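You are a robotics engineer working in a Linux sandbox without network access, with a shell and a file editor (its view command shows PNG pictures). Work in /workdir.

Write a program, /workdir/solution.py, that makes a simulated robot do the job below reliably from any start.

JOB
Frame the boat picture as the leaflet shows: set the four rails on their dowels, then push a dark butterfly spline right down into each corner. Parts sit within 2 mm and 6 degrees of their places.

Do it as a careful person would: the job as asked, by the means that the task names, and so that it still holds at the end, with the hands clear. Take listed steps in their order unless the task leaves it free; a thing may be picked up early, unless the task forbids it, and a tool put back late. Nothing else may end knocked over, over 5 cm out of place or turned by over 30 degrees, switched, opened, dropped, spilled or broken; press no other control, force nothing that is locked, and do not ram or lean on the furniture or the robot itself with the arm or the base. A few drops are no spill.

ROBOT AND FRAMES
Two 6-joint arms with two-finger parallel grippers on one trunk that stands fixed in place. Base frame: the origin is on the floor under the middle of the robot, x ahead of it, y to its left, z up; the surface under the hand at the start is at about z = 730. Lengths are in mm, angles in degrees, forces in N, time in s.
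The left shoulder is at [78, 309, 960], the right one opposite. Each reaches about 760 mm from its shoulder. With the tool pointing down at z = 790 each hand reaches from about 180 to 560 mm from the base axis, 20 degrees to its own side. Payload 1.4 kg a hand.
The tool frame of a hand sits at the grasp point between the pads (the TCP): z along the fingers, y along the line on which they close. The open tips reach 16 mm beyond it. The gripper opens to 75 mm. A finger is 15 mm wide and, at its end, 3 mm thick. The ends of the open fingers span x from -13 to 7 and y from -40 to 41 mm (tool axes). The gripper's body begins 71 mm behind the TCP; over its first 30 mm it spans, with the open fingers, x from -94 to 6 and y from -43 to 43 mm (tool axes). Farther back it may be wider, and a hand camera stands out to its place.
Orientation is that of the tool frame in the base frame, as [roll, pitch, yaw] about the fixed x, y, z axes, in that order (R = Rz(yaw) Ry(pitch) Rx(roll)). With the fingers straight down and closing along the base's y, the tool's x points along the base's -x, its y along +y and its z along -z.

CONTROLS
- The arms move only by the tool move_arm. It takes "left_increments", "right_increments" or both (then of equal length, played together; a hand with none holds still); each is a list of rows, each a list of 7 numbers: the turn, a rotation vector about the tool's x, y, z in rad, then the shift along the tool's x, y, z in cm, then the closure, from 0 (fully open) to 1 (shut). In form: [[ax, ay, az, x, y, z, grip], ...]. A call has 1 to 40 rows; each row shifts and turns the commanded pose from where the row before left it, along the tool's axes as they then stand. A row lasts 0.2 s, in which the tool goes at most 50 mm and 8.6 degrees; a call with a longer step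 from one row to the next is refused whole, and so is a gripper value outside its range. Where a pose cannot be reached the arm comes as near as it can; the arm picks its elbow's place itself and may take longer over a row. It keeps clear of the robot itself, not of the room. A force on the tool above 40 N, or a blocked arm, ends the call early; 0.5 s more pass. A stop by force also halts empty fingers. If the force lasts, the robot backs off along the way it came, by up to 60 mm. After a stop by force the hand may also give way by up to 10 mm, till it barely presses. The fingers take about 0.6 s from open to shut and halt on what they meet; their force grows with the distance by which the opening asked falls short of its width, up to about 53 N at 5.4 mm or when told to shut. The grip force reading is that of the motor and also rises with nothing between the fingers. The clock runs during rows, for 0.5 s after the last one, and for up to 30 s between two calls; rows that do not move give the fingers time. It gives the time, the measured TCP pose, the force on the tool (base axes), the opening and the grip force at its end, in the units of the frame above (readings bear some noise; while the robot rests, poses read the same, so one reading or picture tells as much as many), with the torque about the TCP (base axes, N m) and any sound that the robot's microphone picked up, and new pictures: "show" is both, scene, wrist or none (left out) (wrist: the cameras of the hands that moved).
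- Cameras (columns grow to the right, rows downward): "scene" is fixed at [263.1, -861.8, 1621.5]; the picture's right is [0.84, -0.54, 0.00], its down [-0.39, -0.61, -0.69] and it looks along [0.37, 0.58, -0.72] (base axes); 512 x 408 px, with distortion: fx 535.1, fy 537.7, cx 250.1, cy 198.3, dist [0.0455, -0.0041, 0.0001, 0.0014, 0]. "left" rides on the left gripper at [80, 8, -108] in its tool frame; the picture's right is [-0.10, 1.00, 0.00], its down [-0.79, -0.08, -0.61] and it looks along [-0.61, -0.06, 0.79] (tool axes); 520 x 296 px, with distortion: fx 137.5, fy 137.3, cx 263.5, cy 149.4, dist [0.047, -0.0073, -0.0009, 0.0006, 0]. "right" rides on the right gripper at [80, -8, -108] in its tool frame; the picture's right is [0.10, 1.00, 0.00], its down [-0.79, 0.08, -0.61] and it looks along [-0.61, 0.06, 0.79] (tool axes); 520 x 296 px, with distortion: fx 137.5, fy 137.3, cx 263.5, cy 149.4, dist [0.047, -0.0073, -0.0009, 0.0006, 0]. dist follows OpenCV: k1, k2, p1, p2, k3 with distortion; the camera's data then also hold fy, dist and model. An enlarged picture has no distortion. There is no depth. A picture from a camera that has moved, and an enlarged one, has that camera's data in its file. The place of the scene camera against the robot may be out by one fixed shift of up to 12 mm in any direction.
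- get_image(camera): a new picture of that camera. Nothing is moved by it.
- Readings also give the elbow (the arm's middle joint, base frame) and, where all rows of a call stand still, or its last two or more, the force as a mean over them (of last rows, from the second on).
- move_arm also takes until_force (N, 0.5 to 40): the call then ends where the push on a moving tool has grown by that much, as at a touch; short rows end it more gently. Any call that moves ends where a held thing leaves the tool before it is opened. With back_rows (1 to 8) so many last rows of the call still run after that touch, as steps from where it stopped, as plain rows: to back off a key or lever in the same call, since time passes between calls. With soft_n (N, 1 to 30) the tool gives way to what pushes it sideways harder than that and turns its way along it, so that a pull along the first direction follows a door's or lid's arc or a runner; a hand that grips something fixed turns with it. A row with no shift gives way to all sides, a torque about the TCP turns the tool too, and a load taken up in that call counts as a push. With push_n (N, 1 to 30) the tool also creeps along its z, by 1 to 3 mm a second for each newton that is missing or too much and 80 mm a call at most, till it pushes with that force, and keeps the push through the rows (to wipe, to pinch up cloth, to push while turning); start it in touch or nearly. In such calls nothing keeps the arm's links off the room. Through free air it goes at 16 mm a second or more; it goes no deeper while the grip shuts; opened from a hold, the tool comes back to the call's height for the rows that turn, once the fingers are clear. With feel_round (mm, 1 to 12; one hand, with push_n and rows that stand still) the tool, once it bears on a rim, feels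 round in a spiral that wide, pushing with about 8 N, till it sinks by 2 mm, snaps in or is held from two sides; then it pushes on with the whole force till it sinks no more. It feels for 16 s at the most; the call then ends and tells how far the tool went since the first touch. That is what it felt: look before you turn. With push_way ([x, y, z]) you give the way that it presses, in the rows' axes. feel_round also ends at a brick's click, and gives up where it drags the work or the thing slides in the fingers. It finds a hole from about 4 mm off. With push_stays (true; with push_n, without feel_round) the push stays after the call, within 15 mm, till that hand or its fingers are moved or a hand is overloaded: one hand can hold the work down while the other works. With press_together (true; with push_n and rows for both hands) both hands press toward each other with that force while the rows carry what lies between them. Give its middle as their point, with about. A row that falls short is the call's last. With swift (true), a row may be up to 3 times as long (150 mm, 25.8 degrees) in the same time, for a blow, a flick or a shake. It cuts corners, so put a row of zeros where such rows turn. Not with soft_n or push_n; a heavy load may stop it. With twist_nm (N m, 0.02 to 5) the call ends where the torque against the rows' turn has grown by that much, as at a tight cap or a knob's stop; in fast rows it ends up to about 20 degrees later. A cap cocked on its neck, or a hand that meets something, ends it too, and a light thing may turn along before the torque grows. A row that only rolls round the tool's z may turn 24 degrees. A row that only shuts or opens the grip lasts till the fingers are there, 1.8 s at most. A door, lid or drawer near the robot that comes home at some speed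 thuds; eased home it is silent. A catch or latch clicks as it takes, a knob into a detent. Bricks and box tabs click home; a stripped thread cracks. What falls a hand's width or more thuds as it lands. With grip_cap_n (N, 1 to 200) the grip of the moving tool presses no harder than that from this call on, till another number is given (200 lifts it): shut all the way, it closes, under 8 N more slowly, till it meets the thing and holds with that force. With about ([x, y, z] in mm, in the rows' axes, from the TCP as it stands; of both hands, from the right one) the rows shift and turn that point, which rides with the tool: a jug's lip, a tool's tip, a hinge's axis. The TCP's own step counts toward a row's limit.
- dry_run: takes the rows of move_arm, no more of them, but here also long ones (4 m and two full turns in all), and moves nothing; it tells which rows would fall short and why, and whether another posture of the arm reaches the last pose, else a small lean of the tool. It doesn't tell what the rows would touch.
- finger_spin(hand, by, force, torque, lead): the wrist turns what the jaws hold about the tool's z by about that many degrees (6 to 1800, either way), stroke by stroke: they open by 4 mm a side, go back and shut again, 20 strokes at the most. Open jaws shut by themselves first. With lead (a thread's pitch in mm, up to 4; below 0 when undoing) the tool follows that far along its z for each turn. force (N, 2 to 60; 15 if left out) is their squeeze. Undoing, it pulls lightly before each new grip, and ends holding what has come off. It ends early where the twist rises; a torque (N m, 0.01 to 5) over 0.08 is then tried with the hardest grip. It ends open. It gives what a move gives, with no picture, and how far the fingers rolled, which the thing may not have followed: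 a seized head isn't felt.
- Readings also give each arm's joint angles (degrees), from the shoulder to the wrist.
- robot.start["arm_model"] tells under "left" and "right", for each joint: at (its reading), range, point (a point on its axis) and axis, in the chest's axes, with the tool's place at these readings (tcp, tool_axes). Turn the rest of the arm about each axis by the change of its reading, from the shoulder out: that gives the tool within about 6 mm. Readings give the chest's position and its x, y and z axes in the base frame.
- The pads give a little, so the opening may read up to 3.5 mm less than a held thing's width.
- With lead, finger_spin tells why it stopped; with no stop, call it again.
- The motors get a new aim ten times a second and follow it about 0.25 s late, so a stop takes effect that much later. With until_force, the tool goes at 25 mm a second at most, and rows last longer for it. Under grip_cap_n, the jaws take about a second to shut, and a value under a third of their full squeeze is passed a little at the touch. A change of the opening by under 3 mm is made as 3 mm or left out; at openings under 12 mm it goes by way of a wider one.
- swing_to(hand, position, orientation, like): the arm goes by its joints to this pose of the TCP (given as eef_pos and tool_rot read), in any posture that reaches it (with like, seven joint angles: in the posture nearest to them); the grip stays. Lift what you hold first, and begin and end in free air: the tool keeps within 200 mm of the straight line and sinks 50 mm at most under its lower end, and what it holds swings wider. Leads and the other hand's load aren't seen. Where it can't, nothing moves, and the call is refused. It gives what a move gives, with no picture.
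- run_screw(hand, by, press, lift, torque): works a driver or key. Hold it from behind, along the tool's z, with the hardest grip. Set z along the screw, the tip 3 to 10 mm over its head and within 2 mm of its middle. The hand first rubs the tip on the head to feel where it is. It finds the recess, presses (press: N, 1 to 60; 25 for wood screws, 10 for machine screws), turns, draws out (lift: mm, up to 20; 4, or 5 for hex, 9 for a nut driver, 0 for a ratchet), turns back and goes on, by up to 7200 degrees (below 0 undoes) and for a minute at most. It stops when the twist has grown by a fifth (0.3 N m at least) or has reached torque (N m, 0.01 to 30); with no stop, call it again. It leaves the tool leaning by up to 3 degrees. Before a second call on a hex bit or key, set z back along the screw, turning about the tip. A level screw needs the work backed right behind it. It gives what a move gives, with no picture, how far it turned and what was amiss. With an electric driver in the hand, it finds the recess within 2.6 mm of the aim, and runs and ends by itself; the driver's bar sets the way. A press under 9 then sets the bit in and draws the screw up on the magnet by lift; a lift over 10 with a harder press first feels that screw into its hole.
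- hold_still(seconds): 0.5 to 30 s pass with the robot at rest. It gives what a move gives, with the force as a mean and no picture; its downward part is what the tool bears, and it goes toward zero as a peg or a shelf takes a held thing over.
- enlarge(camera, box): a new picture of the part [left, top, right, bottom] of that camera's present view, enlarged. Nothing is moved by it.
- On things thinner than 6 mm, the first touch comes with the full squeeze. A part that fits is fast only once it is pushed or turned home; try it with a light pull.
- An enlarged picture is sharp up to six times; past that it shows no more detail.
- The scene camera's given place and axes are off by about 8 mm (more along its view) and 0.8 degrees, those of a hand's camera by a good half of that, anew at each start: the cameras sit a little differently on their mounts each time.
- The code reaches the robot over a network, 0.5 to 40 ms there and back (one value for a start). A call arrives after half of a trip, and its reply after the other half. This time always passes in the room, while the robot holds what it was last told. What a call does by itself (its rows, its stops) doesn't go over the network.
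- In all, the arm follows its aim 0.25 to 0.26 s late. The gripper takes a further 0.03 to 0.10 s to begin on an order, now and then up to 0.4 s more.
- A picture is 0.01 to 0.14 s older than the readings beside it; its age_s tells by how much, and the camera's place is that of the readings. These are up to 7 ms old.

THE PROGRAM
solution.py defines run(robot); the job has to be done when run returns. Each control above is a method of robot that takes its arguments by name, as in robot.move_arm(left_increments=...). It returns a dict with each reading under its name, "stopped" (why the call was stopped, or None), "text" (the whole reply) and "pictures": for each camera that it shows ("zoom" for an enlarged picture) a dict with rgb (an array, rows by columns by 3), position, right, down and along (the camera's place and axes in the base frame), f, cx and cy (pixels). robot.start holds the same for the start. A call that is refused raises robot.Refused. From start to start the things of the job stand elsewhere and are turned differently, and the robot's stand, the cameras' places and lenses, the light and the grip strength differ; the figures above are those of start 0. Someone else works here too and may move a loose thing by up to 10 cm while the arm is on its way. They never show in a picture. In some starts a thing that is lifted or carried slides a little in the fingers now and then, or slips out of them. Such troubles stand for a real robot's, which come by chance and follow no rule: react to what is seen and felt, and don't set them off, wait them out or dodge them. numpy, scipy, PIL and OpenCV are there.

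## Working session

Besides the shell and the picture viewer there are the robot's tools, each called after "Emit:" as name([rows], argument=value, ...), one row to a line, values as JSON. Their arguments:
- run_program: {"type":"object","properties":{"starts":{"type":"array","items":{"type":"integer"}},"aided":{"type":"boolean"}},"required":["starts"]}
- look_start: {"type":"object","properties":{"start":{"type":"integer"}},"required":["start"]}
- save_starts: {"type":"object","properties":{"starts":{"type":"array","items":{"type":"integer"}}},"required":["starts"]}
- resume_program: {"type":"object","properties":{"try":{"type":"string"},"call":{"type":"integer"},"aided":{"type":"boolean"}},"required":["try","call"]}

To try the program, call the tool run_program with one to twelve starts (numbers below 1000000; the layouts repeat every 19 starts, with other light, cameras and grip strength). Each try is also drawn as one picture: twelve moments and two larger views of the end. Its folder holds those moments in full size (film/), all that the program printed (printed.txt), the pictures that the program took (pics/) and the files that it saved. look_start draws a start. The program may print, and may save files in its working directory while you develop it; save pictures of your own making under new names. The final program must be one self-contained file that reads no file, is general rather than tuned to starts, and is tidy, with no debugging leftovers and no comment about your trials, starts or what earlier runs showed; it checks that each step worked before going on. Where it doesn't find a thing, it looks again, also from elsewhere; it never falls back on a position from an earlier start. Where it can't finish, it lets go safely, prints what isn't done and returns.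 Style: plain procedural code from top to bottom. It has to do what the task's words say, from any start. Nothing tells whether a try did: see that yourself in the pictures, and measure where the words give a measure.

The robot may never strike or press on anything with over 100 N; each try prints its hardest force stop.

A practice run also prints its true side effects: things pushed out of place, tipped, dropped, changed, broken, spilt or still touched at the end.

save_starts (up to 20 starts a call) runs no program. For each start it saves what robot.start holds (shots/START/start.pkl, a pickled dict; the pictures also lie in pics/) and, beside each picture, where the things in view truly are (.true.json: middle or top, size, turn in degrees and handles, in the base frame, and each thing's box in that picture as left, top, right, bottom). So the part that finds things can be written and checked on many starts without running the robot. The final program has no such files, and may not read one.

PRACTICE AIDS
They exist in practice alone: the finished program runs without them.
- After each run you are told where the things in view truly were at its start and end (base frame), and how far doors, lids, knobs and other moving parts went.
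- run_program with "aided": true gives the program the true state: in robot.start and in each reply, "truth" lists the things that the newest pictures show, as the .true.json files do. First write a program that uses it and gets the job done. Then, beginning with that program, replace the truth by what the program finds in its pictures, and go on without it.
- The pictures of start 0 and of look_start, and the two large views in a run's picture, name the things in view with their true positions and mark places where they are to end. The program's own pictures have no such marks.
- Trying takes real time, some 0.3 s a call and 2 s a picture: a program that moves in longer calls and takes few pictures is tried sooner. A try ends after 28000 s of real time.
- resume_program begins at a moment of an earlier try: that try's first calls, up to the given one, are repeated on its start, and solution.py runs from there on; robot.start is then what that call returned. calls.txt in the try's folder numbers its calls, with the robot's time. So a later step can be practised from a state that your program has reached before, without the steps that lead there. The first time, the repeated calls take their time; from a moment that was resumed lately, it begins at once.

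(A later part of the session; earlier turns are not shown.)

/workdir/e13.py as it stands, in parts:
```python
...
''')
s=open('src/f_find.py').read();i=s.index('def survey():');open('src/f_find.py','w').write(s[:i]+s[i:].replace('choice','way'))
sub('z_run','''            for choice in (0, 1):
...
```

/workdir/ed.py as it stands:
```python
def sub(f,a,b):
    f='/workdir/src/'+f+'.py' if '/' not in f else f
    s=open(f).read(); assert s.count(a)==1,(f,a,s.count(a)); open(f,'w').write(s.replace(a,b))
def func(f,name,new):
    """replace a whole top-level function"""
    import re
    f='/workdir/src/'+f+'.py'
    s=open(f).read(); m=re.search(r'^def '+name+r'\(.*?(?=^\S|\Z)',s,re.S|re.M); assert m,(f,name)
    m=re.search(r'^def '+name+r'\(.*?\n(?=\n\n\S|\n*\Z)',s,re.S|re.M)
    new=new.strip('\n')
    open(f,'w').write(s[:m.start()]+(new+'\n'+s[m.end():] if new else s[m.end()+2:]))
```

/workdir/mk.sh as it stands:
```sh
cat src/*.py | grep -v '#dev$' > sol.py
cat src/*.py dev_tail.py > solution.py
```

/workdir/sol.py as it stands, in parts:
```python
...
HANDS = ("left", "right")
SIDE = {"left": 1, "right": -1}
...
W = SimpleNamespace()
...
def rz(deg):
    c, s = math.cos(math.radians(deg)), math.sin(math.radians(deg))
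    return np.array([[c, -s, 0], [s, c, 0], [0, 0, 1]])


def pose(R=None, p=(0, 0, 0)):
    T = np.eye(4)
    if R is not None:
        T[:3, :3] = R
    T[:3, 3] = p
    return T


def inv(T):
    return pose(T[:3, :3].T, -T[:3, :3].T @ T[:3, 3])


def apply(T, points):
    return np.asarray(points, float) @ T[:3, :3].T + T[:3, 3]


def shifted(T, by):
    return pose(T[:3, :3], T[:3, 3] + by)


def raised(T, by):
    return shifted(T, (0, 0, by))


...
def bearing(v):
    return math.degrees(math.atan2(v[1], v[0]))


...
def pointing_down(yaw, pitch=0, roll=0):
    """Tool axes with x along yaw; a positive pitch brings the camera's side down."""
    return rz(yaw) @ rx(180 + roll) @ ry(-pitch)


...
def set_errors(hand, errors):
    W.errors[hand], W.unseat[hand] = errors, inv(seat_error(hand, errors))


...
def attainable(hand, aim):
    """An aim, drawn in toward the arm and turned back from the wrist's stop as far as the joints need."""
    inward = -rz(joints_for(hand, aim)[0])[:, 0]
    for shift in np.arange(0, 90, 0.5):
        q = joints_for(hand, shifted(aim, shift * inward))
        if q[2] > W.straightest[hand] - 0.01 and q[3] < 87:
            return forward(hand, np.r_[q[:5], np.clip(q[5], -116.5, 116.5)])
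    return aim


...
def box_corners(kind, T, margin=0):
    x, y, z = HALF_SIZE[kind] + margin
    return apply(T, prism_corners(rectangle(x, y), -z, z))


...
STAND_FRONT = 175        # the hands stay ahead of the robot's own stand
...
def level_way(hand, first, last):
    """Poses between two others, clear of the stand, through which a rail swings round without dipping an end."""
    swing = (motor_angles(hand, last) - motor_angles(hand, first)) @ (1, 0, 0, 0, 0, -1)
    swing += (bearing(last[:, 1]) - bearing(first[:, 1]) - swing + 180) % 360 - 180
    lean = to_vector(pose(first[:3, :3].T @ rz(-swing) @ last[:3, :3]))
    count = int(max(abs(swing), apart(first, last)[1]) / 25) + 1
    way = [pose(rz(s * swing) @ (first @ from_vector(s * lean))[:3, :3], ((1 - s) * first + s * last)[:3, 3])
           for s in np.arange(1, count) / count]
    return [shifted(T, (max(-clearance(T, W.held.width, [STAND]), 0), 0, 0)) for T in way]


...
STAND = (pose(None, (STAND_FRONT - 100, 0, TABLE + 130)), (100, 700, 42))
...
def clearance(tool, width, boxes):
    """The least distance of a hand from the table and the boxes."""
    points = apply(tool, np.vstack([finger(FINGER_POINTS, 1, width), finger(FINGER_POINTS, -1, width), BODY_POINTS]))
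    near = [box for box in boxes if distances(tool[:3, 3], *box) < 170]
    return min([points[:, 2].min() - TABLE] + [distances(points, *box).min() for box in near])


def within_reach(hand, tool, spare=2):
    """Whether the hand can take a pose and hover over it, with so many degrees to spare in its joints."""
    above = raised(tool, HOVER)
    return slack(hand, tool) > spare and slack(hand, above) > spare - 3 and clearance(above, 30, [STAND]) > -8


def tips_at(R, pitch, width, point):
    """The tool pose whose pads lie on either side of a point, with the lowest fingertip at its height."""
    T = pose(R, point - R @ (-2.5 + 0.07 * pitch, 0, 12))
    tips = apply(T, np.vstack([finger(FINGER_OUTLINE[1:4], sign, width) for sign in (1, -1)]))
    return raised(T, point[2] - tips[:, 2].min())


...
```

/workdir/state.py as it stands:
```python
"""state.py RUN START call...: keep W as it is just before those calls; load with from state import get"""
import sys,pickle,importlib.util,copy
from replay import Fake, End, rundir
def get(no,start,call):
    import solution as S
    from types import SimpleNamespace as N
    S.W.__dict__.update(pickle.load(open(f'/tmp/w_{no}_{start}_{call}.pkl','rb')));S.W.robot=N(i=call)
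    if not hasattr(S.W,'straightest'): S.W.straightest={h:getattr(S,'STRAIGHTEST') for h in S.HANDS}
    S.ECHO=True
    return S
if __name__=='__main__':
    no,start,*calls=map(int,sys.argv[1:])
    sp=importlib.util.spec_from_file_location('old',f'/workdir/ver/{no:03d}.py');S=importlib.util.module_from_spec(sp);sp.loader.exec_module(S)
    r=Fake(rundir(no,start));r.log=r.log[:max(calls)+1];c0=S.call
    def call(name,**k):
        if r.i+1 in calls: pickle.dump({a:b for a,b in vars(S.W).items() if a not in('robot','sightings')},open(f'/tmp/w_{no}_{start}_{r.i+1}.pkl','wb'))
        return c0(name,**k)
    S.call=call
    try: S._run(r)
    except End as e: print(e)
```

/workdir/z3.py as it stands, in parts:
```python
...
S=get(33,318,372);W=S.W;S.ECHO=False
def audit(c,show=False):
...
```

Emit:
run_program(starts=[318,14,15,57,33,109,136,300])

```text
start 318: the program ran to its end; ended at 1198 s after 985 calls; force stops 0; side effects: none; picture: runs/034_start318/film.png
truly, at the start (base frame, mm): boat picture middle [623.0, 67.0, 744.0], turned -163.0 degrees; long rail middle [659.0, 377.0, 746.0], turned -82.0 degrees; short rail middle [548.0, 348.0, 746.0], turned -93.0 degrees; butterfly spline middle [477.0, 337.0, 751.0], turned 140.0 degrees; butterfly spline middle [446.0, 251.0, 751.0], turned -98.0 degrees; long rail middle [625.0, -296.0, 746.0], turned 119.0 degrees; short rail middle [525.0, -248.0, 746.0], turned 93.0 degrees; butterfly spline middle [427.0, -180.0, 751.0], turned 97.0 degrees; butterfly spline middle [450.0, -278.0, 751.0], turned -5.0 degrees; right rail board middle [520.0, -258.0, 734.0], turned -90.0 degrees; left rail board middle [544.0, 358.0, 734.0], turned -96.0 degrees
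truly, at the end (base frame, mm): boat picture middle [384.0, 38.0, 744.0], turned -86.0 degrees; long rail middle [461.0, 44.0, 751.0], turned 94.0 degrees; short rail middle [377.0, 134.0, 751.0], turned -176.0 degrees; butterfly spline middle [451.0, 137.0, 756.0], turned 140.0 degrees; butterfly spline middle [303.0, 125.0, 756.0], turned -131.0 degrees; long rail middle [307.0, 32.0, 751.0], turned -86.0 degrees; short rail middle [392.0, -58.0, 751.0], turned 5.0 degrees; butterfly spline middle [317.0, -61.0, 756.0], turned 139.0 degrees; butterfly spline middle [465.0, -49.0, 756.0], turned -131.0 degrees; left rail board middle [544.0, 358.0, 734.0], turned -96.0 degrees; right rail board middle [520.0, -258.0, 734.0], turned -90.0 degrees
A long rail slipped out of the left hand.
A long rail slipped out of the right hand.
The picture is framed.
calls 986 cpu 71 t 1197.6

start 14: the program ran to its end; ended at 903 s after 780 calls; force stops 0; side effects: none; picture: runs/034_start14/film.png
truly, at the start (base frame, mm): boat picture middle [623.0, 67.0, 744.0], turned -163.0 degrees; long rail middle [659.0, 377.0, 746.0], turned -82.0 degrees; short rail middle [549.0, 347.0, 746.0], turned -93.0 degrees; butterfly spline middle [477.0, 337.0, 751.0], turned 140.0 degrees; butterfly spline middle [446.0, 250.0, 751.0], turned -98.0 degrees; long rail middle [625.0, -296.0, 746.0], turned 119.0 degrees; short rail middle [525.0, -248.0, 746.0], turned 93.0 degrees; butterfly spline middle [427.0, -180.0, 751.0], turned 97.0 degrees; butterfly spline middle [450.0, -278.0, 751.0], turned -5.0 degrees; right rail board middle [520.0, -258.0, 734.0], turned -90.0 degrees; left rail board middle [545.0, 358.0, 734.0], turned -96.0 degrees
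truly, at the end (base frame, mm): boat picture middle [381.0, 52.0, 744.0], turned -83.0 degrees; long rail middle [457.0, 61.0, 751.0], turned 97.0 degrees; short rail middle [369.0, 148.0, 751.0], turned -173.0 degrees; butterfly spline middle [443.0, 153.0, 756.0], turned 140.0 degrees; butterfly spline middle [296.0, 136.0, 756.0], turned -128.0 degrees; long rail middle [305.0, 43.0, 751.0], turned -83.0 degrees; short rail middle [393.0, -43.0, 751.0], turned 7.0 degrees; butterfly spline middle [319.0, -49.0, 756.0], turned 142.0 degrees; butterfly spline middle [466.0, -31.0, 756.0], turned -128.0 degrees; left rail board middle [545.0, 358.0, 734.0], turned -96.0 degrees; right rail board middle [520.0, -258.0, 734.0], turned -90.0 degrees
The picture is framed.
calls 781 cpu 48 t 902.9

start 15: the program ran to its end; ended at 907 s after 745 calls; force stops 0; side effects: none; picture: runs/034_start15/film.png
truly, at the start (base frame, mm): boat picture middle [634.0, -48.0, 744.0], turned 35.0 degrees; long rail middle [641.0, 323.0, 746.0], turned -69.0 degrees; short rail middle [575.0, 287.0, 746.0], turned -66.0 degrees; butterfly spline middle [467.0, 367.0, 751.0], turned -121.0 degrees; butterfly spline middle [477.0, 227.0, 751.0], turned 51.0 degrees; long rail middle [642.0, -378.0, 746.0], turned 81.0 degrees; short rail middle [570.0, -356.0, 746.0], turned 84.0 degrees; butterfly spline middle [417.0, -200.0, 742.0], turned 175.0 degrees; butterfly spline middle [345.0, -322.0, 742.0], turned -104.0 degrees; left rail board middle [566.0, 294.0, 734.0], turned -69.0 degrees; right rail board middle [563.0, -365.0, 734.0], turned -99.0 degrees
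truly, at the end (base frame, mm): boat picture middle [386.0, 33.0, 744.0], turned 100.0 degrees; long rail middle [462.0, 45.0, 751.0], turned 100.0 degrees; short rail middle [370.0, 127.0, 751.0], turned -171.0 degrees; butterfly spline middle [444.0, 136.0, 756.0], turned -35.0 degrees; butterfly spline middle [297.0, 112.0, 756.0], turned 55.0 degrees; long rail middle [310.0, 20.0, 751.0], turned -80.0 degrees; short rail middle [402.0, -62.0, 751.0], turned 9.0 degrees; butterfly spline middle [328.0, -72.0, 756.0], turned 144.0 degrees; butterfly spline middle [475.0, -47.0, 756.0], turned -126.0 degrees; right rail board middle [563.0, -365.0, 734.0], turned -99.0 degrees; left rail board middle [566.0, 296.0, 734.0], turned -69.0 degrees
The picture is framed.
calls 746 cpu 45 t 907.0

start 57: the program ran to its end; ended at 927 s after 798 calls; force stops 0; side effects: none; picture: runs/034_start57/film.png
truly, at the start (base frame, mm): boat picture middle [614.0, -62.0, 744.0], turned -165.0 degrees; long rail middle [628.0, 230.0, 746.0], turned -90.0 degrees; short rail middle [553.0, 220.0, 746.0], turned -87.0 degrees; butterfly spline middle [478.0, 250.0, 751.0], turned -80.0 degrees; butterfly spline middle [366.0, 134.0, 742.0], turned 4.0 degrees; long rail middle [614.0, -413.0, 746.0], turned 98.0 degrees; short rail middle [541.0, -347.0, 746.0], turned 82.0 degrees; butterfly spline middle [455.0, -240.0, 751.0], turned 49.0 degrees; butterfly spline middle [458.0, -346.0, 751.0], turned -131.0 degrees; right rail board middle [535.0, -356.0, 734.0], turned -101.0 degrees; left rail board middle [548.0, 230.0, 734.0], turned -90.0 degrees
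truly, at the end (base frame, mm): boat picture middle [371.0, -3.0, 744.0], turned -170.0 degrees; long rail middle [358.0, 73.0, 751.0], turned -170.0 degrees; short rail middle [466.0, 14.0, 751.0], turned 100.0 degrees; butterfly spline middle [267.0, 55.0, 756.0], turned -125.0 degrees; butterfly spline middle [451.0, 85.0, 756.0], turned 145.0 degrees; long rail middle [384.0, -79.0, 751.0], turned 10.0 degrees; short rail middle [277.0, -19.0, 751.0], turned -80.0 degrees; butterfly spline middle [292.0, -92.0, 756.0], turned 145.0 degrees; butterfly spline middle [476.0, -59.0, 756.0], turned -126.0 degrees; right rail board middle [535.0, -356.0, 734.0], turned -101.0 degrees; left rail board middle [548.0, 231.0, 734.0], turned -90.0 degrees
The picture is framed.
calls 799 cpu 46 t 927.2

start 33: the program ran to its end; ended at 871 s after 737 calls; force stops 0; side effects: none; picture: runs/034_start33/film.png
truly, at the start (base frame, mm): boat picture middle [623.0, 67.0, 744.0], turned -163.0 degrees; long rail middle [659.0, 377.0, 746.0], turned -82.0 degrees; short rail middle [549.0, 347.0, 746.0], turned -93.0 degrees; butterfly spline middle [477.0, 337.0, 751.0], turned 140.0 degrees; butterfly spline middle [446.0, 250.0, 751.0], turned -98.0 degrees; long rail middle [625.0, -296.0, 746.0], turned 119.0 degrees; short rail middle [525.0, -248.0, 746.0], turned 93.0 degrees; butterfly spline middle [427.0, -180.0, 751.0], turned 97.0 degrees; butterfly spline middle [450.0, -278.0, 751.0], turned -5.0 degrees; right rail board middle [520.0, -258.0, 734.0], turned -90.0 degrees; left rail board middle [545.0, 358.0, 734.0], turned -96.0 degrees
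truly, at the end (base frame, mm): boat picture middle [381.0, 45.0, 744.0], turned -80.0 degrees; long rail middle [457.0, 59.0, 751.0], turned 100.0 degrees; short rail middle [364.0, 139.0, 751.0], turned -170.0 degrees; butterfly spline middle [437.0, 149.0, 756.0], turned 145.0 degrees; butterfly spline middle [292.0, 123.0, 756.0], turned -125.0 degrees; long rail middle [305.0, 31.0, 751.0], turned -80.0 degrees; short rail middle [397.0, -50.0, 751.0], turned 10.0 degrees; butterfly spline middle [324.0, -60.0, 756.0], turned 146.0 degrees; butterfly spline middle [470.0, -33.0, 756.0], turned -125.0 degrees; left rail board middle [545.0, 358.0, 734.0], turned -96.0 degrees; right rail board middle [520.0, -258.0, 734.0], turned -90.0 degrees
The picture is framed.
calls 738 cpu 45 t 871.0

start 109: the program ran to its end; ended at 826 s after 693 calls; force stops 0; side effects: none; picture: runs/034_start109/film.png
truly, at the start (base frame, mm): boat picture middle [623.0, 67.0, 744.0], turned -163.0 degrees; long rail middle [659.0, 377.0, 746.0], turned -82.0 degrees; short rail middle [549.0, 347.0, 746.0], turned -93.0 degrees; butterfly spline middle [477.0, 337.0, 751.0], turned 140.0 degrees; butterfly spline middle [446.0, 250.0, 751.0], turned -98.0 degrees; long rail middle [625.0, -296.0, 746.0], turned 119.0 degrees; short rail middle [525.0, -248.0, 746.0], turned 93.0 degrees; butterfly spline middle [427.0, -180.0, 751.0], turned 97.0 degrees; butterfly spline middle [450.0, -278.0, 751.0], turned -5.0 degrees; right rail board middle [520.0, -258.0, 734.0], turned -90.0 degrees; left rail board middle [545.0, 358.0, 734.0], turned -96.0 degrees
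truly, at the end (base frame, mm): boat picture middle [379.0, 63.0, 744.0], turned -77.0 degrees; long rail middle [454.0, 80.0, 751.0], turned 103.0 degrees; short rail middle [357.0, 157.0, 751.0], turned -167.0 degrees; butterfly spline middle [430.0, 170.0, 756.0], turned 148.0 degrees; butterfly spline middle [286.0, 138.0, 756.0], turned -122.0 degrees; long rail middle [304.0, 46.0, 751.0], turned -77.0 degrees; short rail middle [401.0, -30.0, 751.0], turned 13.0 degrees; butterfly spline middle [328.0, -44.0, 756.0], turned 149.0 degrees; butterfly spline middle [473.0, -11.0, 756.0], turned 58.0 degrees; left rail board middle [545.0, 358.0, 734.0], turned -96.0 degrees; right rail board middle [520.0, -258.0, 734.0], turned -90.0 degrees
The picture is framed.
calls 694 cpu 37 t 826.3

start 136: the program ran to its end; ended at 1030 s after 855 calls; force stops 0; side effects: none; picture: runs/034_start136/film.png
truly, at the start (base frame, mm): boat picture middle [535.0, 149.0, 744.0], turned -101.0 degrees; long rail middle [659.0, 471.0, 744.0], turned -131.0 degrees; short rail middle [512.0, 447.0, 746.0], turned 77.0 degrees; butterfly spline middle [454.0, 484.0, 751.0], turned -85.0 degrees; butterfly spline middle [414.0, 396.0, 751.0], turned -91.0 degrees; long rail middle [618.0, -203.0, 746.0], turned 75.0 degrees; short rail middle [548.0, -174.0, 746.0], turned 78.0 degrees; butterfly spline middle [409.0, -4.0, 742.0], turned -44.0 degrees; butterfly spline middle [468.0, -183.0, 751.0], turned -20.0 degrees; right rail board middle [541.0, -182.0, 734.0], turned -105.0 degrees; left rail board middle [522.0, 457.0, 734.0], turned -95.0 degrees
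truly, at the end (base frame, mm): boat picture middle [387.0, 61.0, 744.0], turned -134.0 degrees; long rail middle [332.0, 115.0, 751.0], turned -134.0 degrees; short rail middle [454.0, 130.0, 751.0], turned 136.0 degrees; butterfly spline middle [399.0, 180.0, 756.0], turned -179.0 degrees; butterfly spline middle [505.0, 76.0, 756.0], turned -89.0 degrees; long rail middle [442.0, 7.0, 751.0], turned 46.0 degrees; short rail middle [320.0, -8.0, 751.0], turned -44.0 degrees; butterfly spline middle [269.0, 46.0, 756.0], turned -90.0 degrees; butterfly spline middle [375.0, -58.0, 756.0], turned 0.0 degrees; left rail board middle [522.0, 457.0, 734.0], turned -95.0 degrees; right rail board middle [541.0, -182.0, 734.0], turned -105.0 degrees
The picture is framed.
calls 856 cpu 48 t 1030.0

start 300: the program ran to its end; ended at 1029 s after 924 calls; force stops 0; side effects: none; picture: runs/034_start300/film.png
truly, at the start (base frame, mm): boat picture middle [634.0, -48.0, 744.0], turned 35.0 degrees; long rail middle [641.0, 323.0, 746.0], turned -69.0 degrees; short rail middle [575.0, 287.0, 746.0], turned -66.0 degrees; butterfly spline middle [467.0, 367.0, 751.0], turned -121.0 degrees; butterfly spline middle [477.0, 227.0, 751.0], turned 51.0 degrees; long rail middle [642.0, -378.0, 746.0], turned 81.0 degrees; short rail middle [570.0, -356.0, 746.0], turned 84.0 degrees; butterfly spline middle [417.0, -200.0, 742.0], turned 175.0 degrees; butterfly spline middle [345.0, -322.0, 742.0], turned -104.0 degrees; left rail board middle [566.0, 294.0, 734.0], turned -69.0 degrees; right rail board middle [563.0, -365.0, 734.0], turned -99.0 degrees
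truly, at the end (base frame, mm): boat picture middle [389.0, 30.0, 744.0], turned 100.0 degrees; long rail middle [465.0, 44.0, 751.0], turned 100.0 degrees; short rail middle [373.0, 125.0, 751.0], turned -170.0 degrees; butterfly spline middle [446.0, 135.0, 756.0], turned -35.0 degrees; butterfly spline middle [300.0, 110.0, 756.0], turned 55.0 degrees; long rail middle [313.0, 17.0, 751.0], turned -80.0 degrees; short rail middle [406.0, -64.0, 751.0], turned 10.0 degrees; butterfly spline middle [332.0, -74.0, 756.0], turned 146.0 degrees; butterfly spline middle [479.0, -47.0, 756.0], turned -125.0 degrees; right rail board middle [563.0, -365.0, 734.0], turned -99.0 degrees; left rail board middle [566.0, 296.0, 734.0], turned -69.0 degrees
A long rail slipped out of the right hand.
The picture is framed.
calls 925 cpu 50 t 1028.6
```

```bash
cd /workdir && cat > z8.py <<'E'
import pickle,numpy as np,sys
from types import SimpleNamespace as N
from multiprocessing import Pool
from z3 import S,W,audit
def case(seed):
    r=np.random.default_rng(seed);h=S.HANDS[seed%2];s=S.SIDE[h]
    for k in S.HANDS: S.set_errors(k,r.normal(size=11)*[0.5,0.6,0.6,2,2,2.5,4,4,2,0.4,0.4])
    pitch=r.choice([-24,-16,-8,0,8,16,24,32,39,-36]);roll=r.choice([0,0,0,10,-10,32,-32]);along=r.choice([0,0,24,-24,67,-67])
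    def some(x0,x1,y0,y1,roll):
        for _ in range(300):
            T=S.pose(S.rz(r.uniform(0,360)),(r.uniform(x0,x1),s*r.uniform(y0,y1),746))
            t=S.tips_at(S.pointing_down(S.bearing(T[:,0]),pitch,roll),pitch,28,S.apply(T,(along,0,-3)))
            if S.within_reach(h,t) and S.clearance(t,28,[S.STAND])>0: return T,t
    a,b=some(260,690,-50,480,roll),some(260,560,-70,450,roll*r.choice([1,1,0,-1]))
    if not(a and b): return None
    return N(seed=seed,hand=h,kind='long',errors=dict(W.errors),start=a[1],goal=S.raised(b[1],42),in_hand=S.inv(a[1])@a[0],what=(pitch,roll,along))
def one(seed):
    c=case(seed)
    return c and (*audit(c),*c.what)
if __name__=='__main__':
    if len(sys.argv)>1: c=case(int(sys.argv[1]));print(c.what,audit(c,True));sys.exit()
    with Pool() as p: R=np.array([x for x in p.map(one,range(12000),50) if x])
    print(len(R),'jumps',((R[:,3]>50)|(R[:,4]>8.6)).sum(),'low<765',(R[:,1]<765).sum(),'stand<-8',(R[:,2]<-8).sum())
    for name,col,sg in (('low',1,1),('stand',2,1),('step',3,-1),('rows',5,-1),('minx',6,1)):
        print(name,R[(sg*R[:,col]).argsort()[:7]][:,[0,col,9,10,11]].round().tolist())
E
time OMP_NUM_THREADS=1 python z8.py
```

```text
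12000 jumps 14 low<765 9 stand<-8 23
low [[989.0, 757.0, 39.0, 10.0, 24.0], [3931.0, 760.0, 32.0, 32.0, 0.0], [1329.0, 762.0, 39.0, 10.0, 67.0], [236.0, 763.0, 32.0, 10.0, 0.0], [467.0, 764.0, 39.0, 10.0, 24.0], [4431.0, 765.0, 39.0, 0.0, 67.0], [11316.0, 765.0, 32.0, -32.0, 24.0]]
stand [[10525.0, -20.0, 39.0, 32.0, -24.0], [6622.0, -16.0, -36.0, 0.0, -67.0], [341.0, -16.0, -24.0, 0.0, 0.0], [808.0, -16.0, -36.0, 0.0, -67.0], [10753.0, -16.0, -24.0, 0.0, 0.0], [5352.0, -15.0, -24.0, 32.0, 0.0], [116.0, -14.0, -24.0, 0.0, 24.0]]
step [[11852.0, 90.0, -36.0, 32.0, -67.0], [10187.0, 90.0, -36.0, 32.0, 24.0], [3678.0, 90.0, -36.0, 32.0, 0.0], [10505.0, 90.0, -36.0, -32.0, 0.0], [9587.0, 90.0, -36.0, 32.0, -24.0], [168.0, 90.0, -36.0, -32.0, 67.0], [5752.0, 90.0, -36.0, -32.0, 67.0]]
rows [[3288.0, 600.0, -36.0, -32.0, -24.0], [9175.0, 497.0, -36.0, 32.0, 0.0], [3796.0, 492.0, -36.0, -32.0, -67.0], [4295.0, 486.0, -36.0, 32.0, -24.0], [6752.0, 481.0, -36.0, -32.0, 0.0], [4554.0, 474.0, -36.0, -32.0, 0.0], [10505.0, 452.0, -36.0, -32.0, 0.0]]
minx [[3796.0, 79.0, -36.0, -32.0, -67.0], [5639.0, 91.0, -24.0, 32.0, -67.0], [3942.0, 94.0, -24.0, -10.0, -67.0], [1790.0, 94.0, -36.0, -10.0, -67.0], [6752.0, 94.0, -36.0, -32.0, 0.0], [5163.0, 96.0, 0.0, -32.0, -67.0], [4771.0, 103.0, -36.0, -32.0, -67.0]]
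real	0m56.454s
user	1m50.729s
sys	0m0.087s
```

```bash
cd /workdir && cat > e22.py <<'E'
from ed import *
sub('b_arm','np.arange(0, 90, 0.5)','np.arange(0, 220, 0.5)')
sub('e_look','''    return [shifted(T, (max(-clearance(T, W.held.width, [STAND]), 0), 0, 0)) for T in way]
''','''    nearest = [box_corners(W.held.kind, T @ W.held.in_hand)[:, 0].min() for T in way]
    return [shifted(T, (max(STAND_FRONT - x, -clearance(T, W.held.width, [STAND]), 0), 0, 0))
            for T, x in zip(way, nearest)]
''')
E
python e22.py && sh mk.sh && export OMP_NUM_THREADS=1 && python z8.py && python z3.py | head -6 && python z7.py
```

```text
12000 jumps 0 low<765 9 stand<-8 22
low [[989.0, 757.0, 39.0, 10.0, 24.0], [3931.0, 760.0, 32.0, 32.0, 0.0], [1329.0, 762.0, 39.0, 10.0, 67.0], [236.0, 763.0, 32.0, 10.0, 0.0], [467.0, 764.0, 39.0, 10.0, 24.0], [4431.0, 765.0, 39.0, 0.0, 67.0], [11316.0, 765.0, 32.0, -32.0, 24.0]]
stand [[10525.0, -20.0, 39.0, 32.0, -24.0], [6622.0, -16.0, -36.0, 0.0, -67.0], [341.0, -16.0, -24.0, 0.0, 0.0], [808.0, -16.0, -36.0, 0.0, -67.0], [10753.0, -16.0, -24.0, 0.0, 0.0], [5352.0, -15.0, -24.0, 32.0, 0.0], [116.0, -14.0, -24.0, 0.0, 24.0]]
step [[3931.0, 36.0, 32.0, 32.0, 0.0], [666.0, 35.0, 16.0, 10.0, -24.0], [9572.0, 34.0, -36.0, 10.0, -67.0], [5520.0, 34.0, 39.0, 0.0, 0.0], [5130.0, 33.0, -24.0, 0.0, 0.0], [1163.0, 33.0, 24.0, 0.0, -67.0], [2754.0, 33.0, 32.0, 0.0, -24.0]]
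rows [[7408.0, 54.0, -24.0, 10.0, 0.0], [6270.0, 50.0, -36.0, -10.0, -24.0], [6110.0, 50.0, 0.0, 0.0, 0.0], [6127.0, 50.0, -16.0, -32.0, 0.0], [1001.0, 50.0, -36.0, 32.0, 24.0], [9997.0, 50.0, 0.0, 32.0, -24.0], [6984.0, 50.0, -36.0, -32.0, -24.0]]
minx [[3796.0, 77.0, -36.0, -32.0, -67.0], [6752.0, 90.0, -36.0, -32.0, 0.0], [1790.0, 97.0, -36.0, -10.0, -67.0], [5639.0, 103.0, -24.0, 32.0, -67.0], [4771.0, 105.0, -36.0, -32.0, -67.0], [5640.0, 111.0, -36.0, -32.0, 0.0], [11852.0, 112.0, -36.0, 32.0, -67.0]]
long slot 443 low<770 0 <750 0 min 781.0 stand<0 0 0.0 jump 0 rows 46.0 minx 156.0 end off 0.0 across 124.0
long aside 199 low<770 0 <750 0 min 774.0 stand<0 0 9.0 jump 0 rows 42.0 minx 179.0 end off 0.0 across -154.0
short slot 230 low<770 0 <750 0 min 775.0 stand<0 1 -2.0 jump 0 rows 42.0 minx 182.0 end off 0.0 across 126.0
short aside 105 low<770 0 <750 0 min 776.0 stand<0 0 1.0 jump 0 rows 42.0 minx 192.0 end off 0.0 across -151.0
spline slot 301 low<770 0 <750 0 min 782.0 stand<0 0 1.0 jump 0 rows 36.0 minx 245.0 end off 0.0 across 133.0
spline aside 69 low<770 0 <750 0 min 778.0 stand<0 0 13.0 jump 0 rows 26.0 minx 264.0 end off 0.0 across -155.0
low [[1870.0, 772.6], [2778.0, 773.0], [1380.0, 773.2], [1182.0, 773.8], [552.0, 774.0], [2043.0, 774.0], [1284.0, 774.2]]
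stand [[19.0, -4.7], [1706.0, -2.5], [2724.0, 0.2], [1471.0, 0.4], [2309.0, 0.5], [2536.0, 0.7], [2991.0, 0.8]]
step [[1593.0, 45.0], [1363.0, 44.9], [1571.0, 44.7], [244.0, 44.7], [1813.0, 44.6], [466.0, 44.6], [2540.0, 44.6]]
turn [[1493.0, 8.0], [418.0, 8.0], [825.0, 8.0], [2280.0, 8.0], [1809.0, 8.0], [1490.0, 8.0], [2050.0, 8.0]]
rows [[1445.0, 35.0], [1376.0, 34.0], [2600.0, 33.0], [945.0, 33.0], [1682.0, 32.0], [1470.0, 32.0], [605.0, 32.0]]
maxx [[2247.0, 733.0], [1043.0, 725.6], [2676.0, 725.6], [2064.0, 725.2], [1733.0, 725.0], [386.0, 725.0], [1223.0, 724.6]]
slack [[378.0, -1.4], [1353.0, -1.0], [2811.0, -1.0], [1464.0, -1.0], [2268.0, -1.0], [309.0, -1.0], [507.0, -1.0]]
stand<0 2 <-8 0 bulge [110.9 114.5 117.4 120.9 121.5 121.9 124.4 125.3]
```

```bash
cd /workdir && cat > e23.py <<'E'
from ed import *
sub('e_look','''    nearest = [box_corners(W.held.kind, T @ W.held.in_hand)[:, 0].min() for T in way]
    return [shifted(T, (max(STAND_FRONT - x, -clearance(T, W.held.width, [STAND]), 0), 0, 0))
            for T, x in zip(way, nearest)]
''','''    return [shifted(T, (max(-clearance(T, W.held.width, [STAND]), 0), 0, 0)) for T in way]
''')
s=open('src/f_find.py').read()
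if not s.endswith('\n\n\n') and not open('src/g_plan.py').read().startswith('\n\n'):
    open('src/f_find.py','w').write(s+'\n')
E
python e23.py && sh mk.sh && OMP_NUM_THREADS=1 python z8.py | head -1 && cp sol.py solution.py && cp sol.py ver/035.py && cp -r src ver/src035 && python lint.py | tail -3 && diff ver/031.py solution.py; grep -n "note(\|#dev" solution.py
```

```text
12000 jumps 0 low<765 9 stand<-8 23
attrs never read {None}
lines 2000 longest 120 over 120: 0
[]
243c243
<     for shift in np.arange(0, 90, 0.5):
---
>     for shift in np.arange(0, 220, 0.5):
271a272,281
> def aim_for(hand, goal):
>     """What to command for a true pose. One beyond the arm's length is drawn in, at the same height and lean."""
>     inward = -rz(motor_angles(hand, goal)[0])[:, 0]
>     for shift in range(0, 300, 2):
>         q = motor_angles(hand, shifted(goal, shift * inward))
>         if q[2] > 20:
>             break
>     return forward(hand, q)
> 
> 
276,278c286
<         q = motor_angles(hand, goal)
<         q[2] = max(q[2], 20)
<         aims += path_to(hand, aims[-1], forward(hand, q), speed)
---
>         aims += path_to(hand, aims[-1], aim_for(hand, goal), speed)
668a677,687
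> def level_way(hand, first, last):
>     """Poses between two others, clear of the stand, through which a rail swings round without dipping an end."""
>     swing = (motor_angles(hand, last) - motor_angles(hand, first)) @ (1, 0, 0, 0, 0, -1)
>     swing += (bearing(last[:, 1]) - bearing(first[:, 1]) - swing + 180) % 360 - 180
>     lean = to_vector(pose(first[:3, :3].T @ rz(-swing) @ last[:3, :3]))
>     count = int(max(abs(swing), apart(first, last)[1]) / 25) + 1
>     way = [pose(rz(s * swing) @ (first @ from_vector(s * lean))[:3, :3], ((1 - s) * first + s * last)[:3, 3])
>            for s in np.arange(1, count) / count]
>     return [shifted(T, (max(-clearance(T, W.held.width, [STAND]), 0), 0, 0)) for T in way]
> 
> 
670c689
<     """Go to a pose by way of a height that clears everything on the table; a load is kept level."""
---
>     """Go to a pose by way of a height that clears everything on the table."""
674,680c693
<         goals = [first, last]
<         if W.held and W.held.kind in RAILS:
<             swing = (motor_angles(hand, last) - motor_angles(hand, first)) @ (1, 0, 0, 0, 0, -1)
<             swing += (bearing(last[:, 1]) - bearing(first[:, 1]) - swing + 180) % 360 - 180
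<             count = int(abs(swing) / 30) + 1
<             goals[1:1] = [pose(rz(s * swing) @ first[:3, :3], ((1 - s) * first + s * last)[:3, 3])
<                           for s in np.arange(1, count) / count]
---
>         goals = [first, *(level_way(hand, first, last) if W.held and W.held.kind in RAILS else []), last]
704c717
<                 and T[1, 3] * SIDE[hand] > -170 and slack(hand, T) > 2):
---
>                 and T[1, 3] * SIDE[hand] > -170 and slack(hand, T) > 2 and clearance(T, FULL_OPENING, [STAND]) > 0):
1231a1245
> 
1280c1294,1296
<     return slack(hand, tool) > spare and slack(hand, raised(tool, HOVER)) > spare - 3
---
>     """Whether the hand can take a pose and hover over it, with so many degrees to spare in its joints."""
>     above = raised(tool, HOVER)
>     return slack(hand, tool) > spare and slack(hand, above) > spare - 3 and clearance(above, 30, [STAND]) > -8
```

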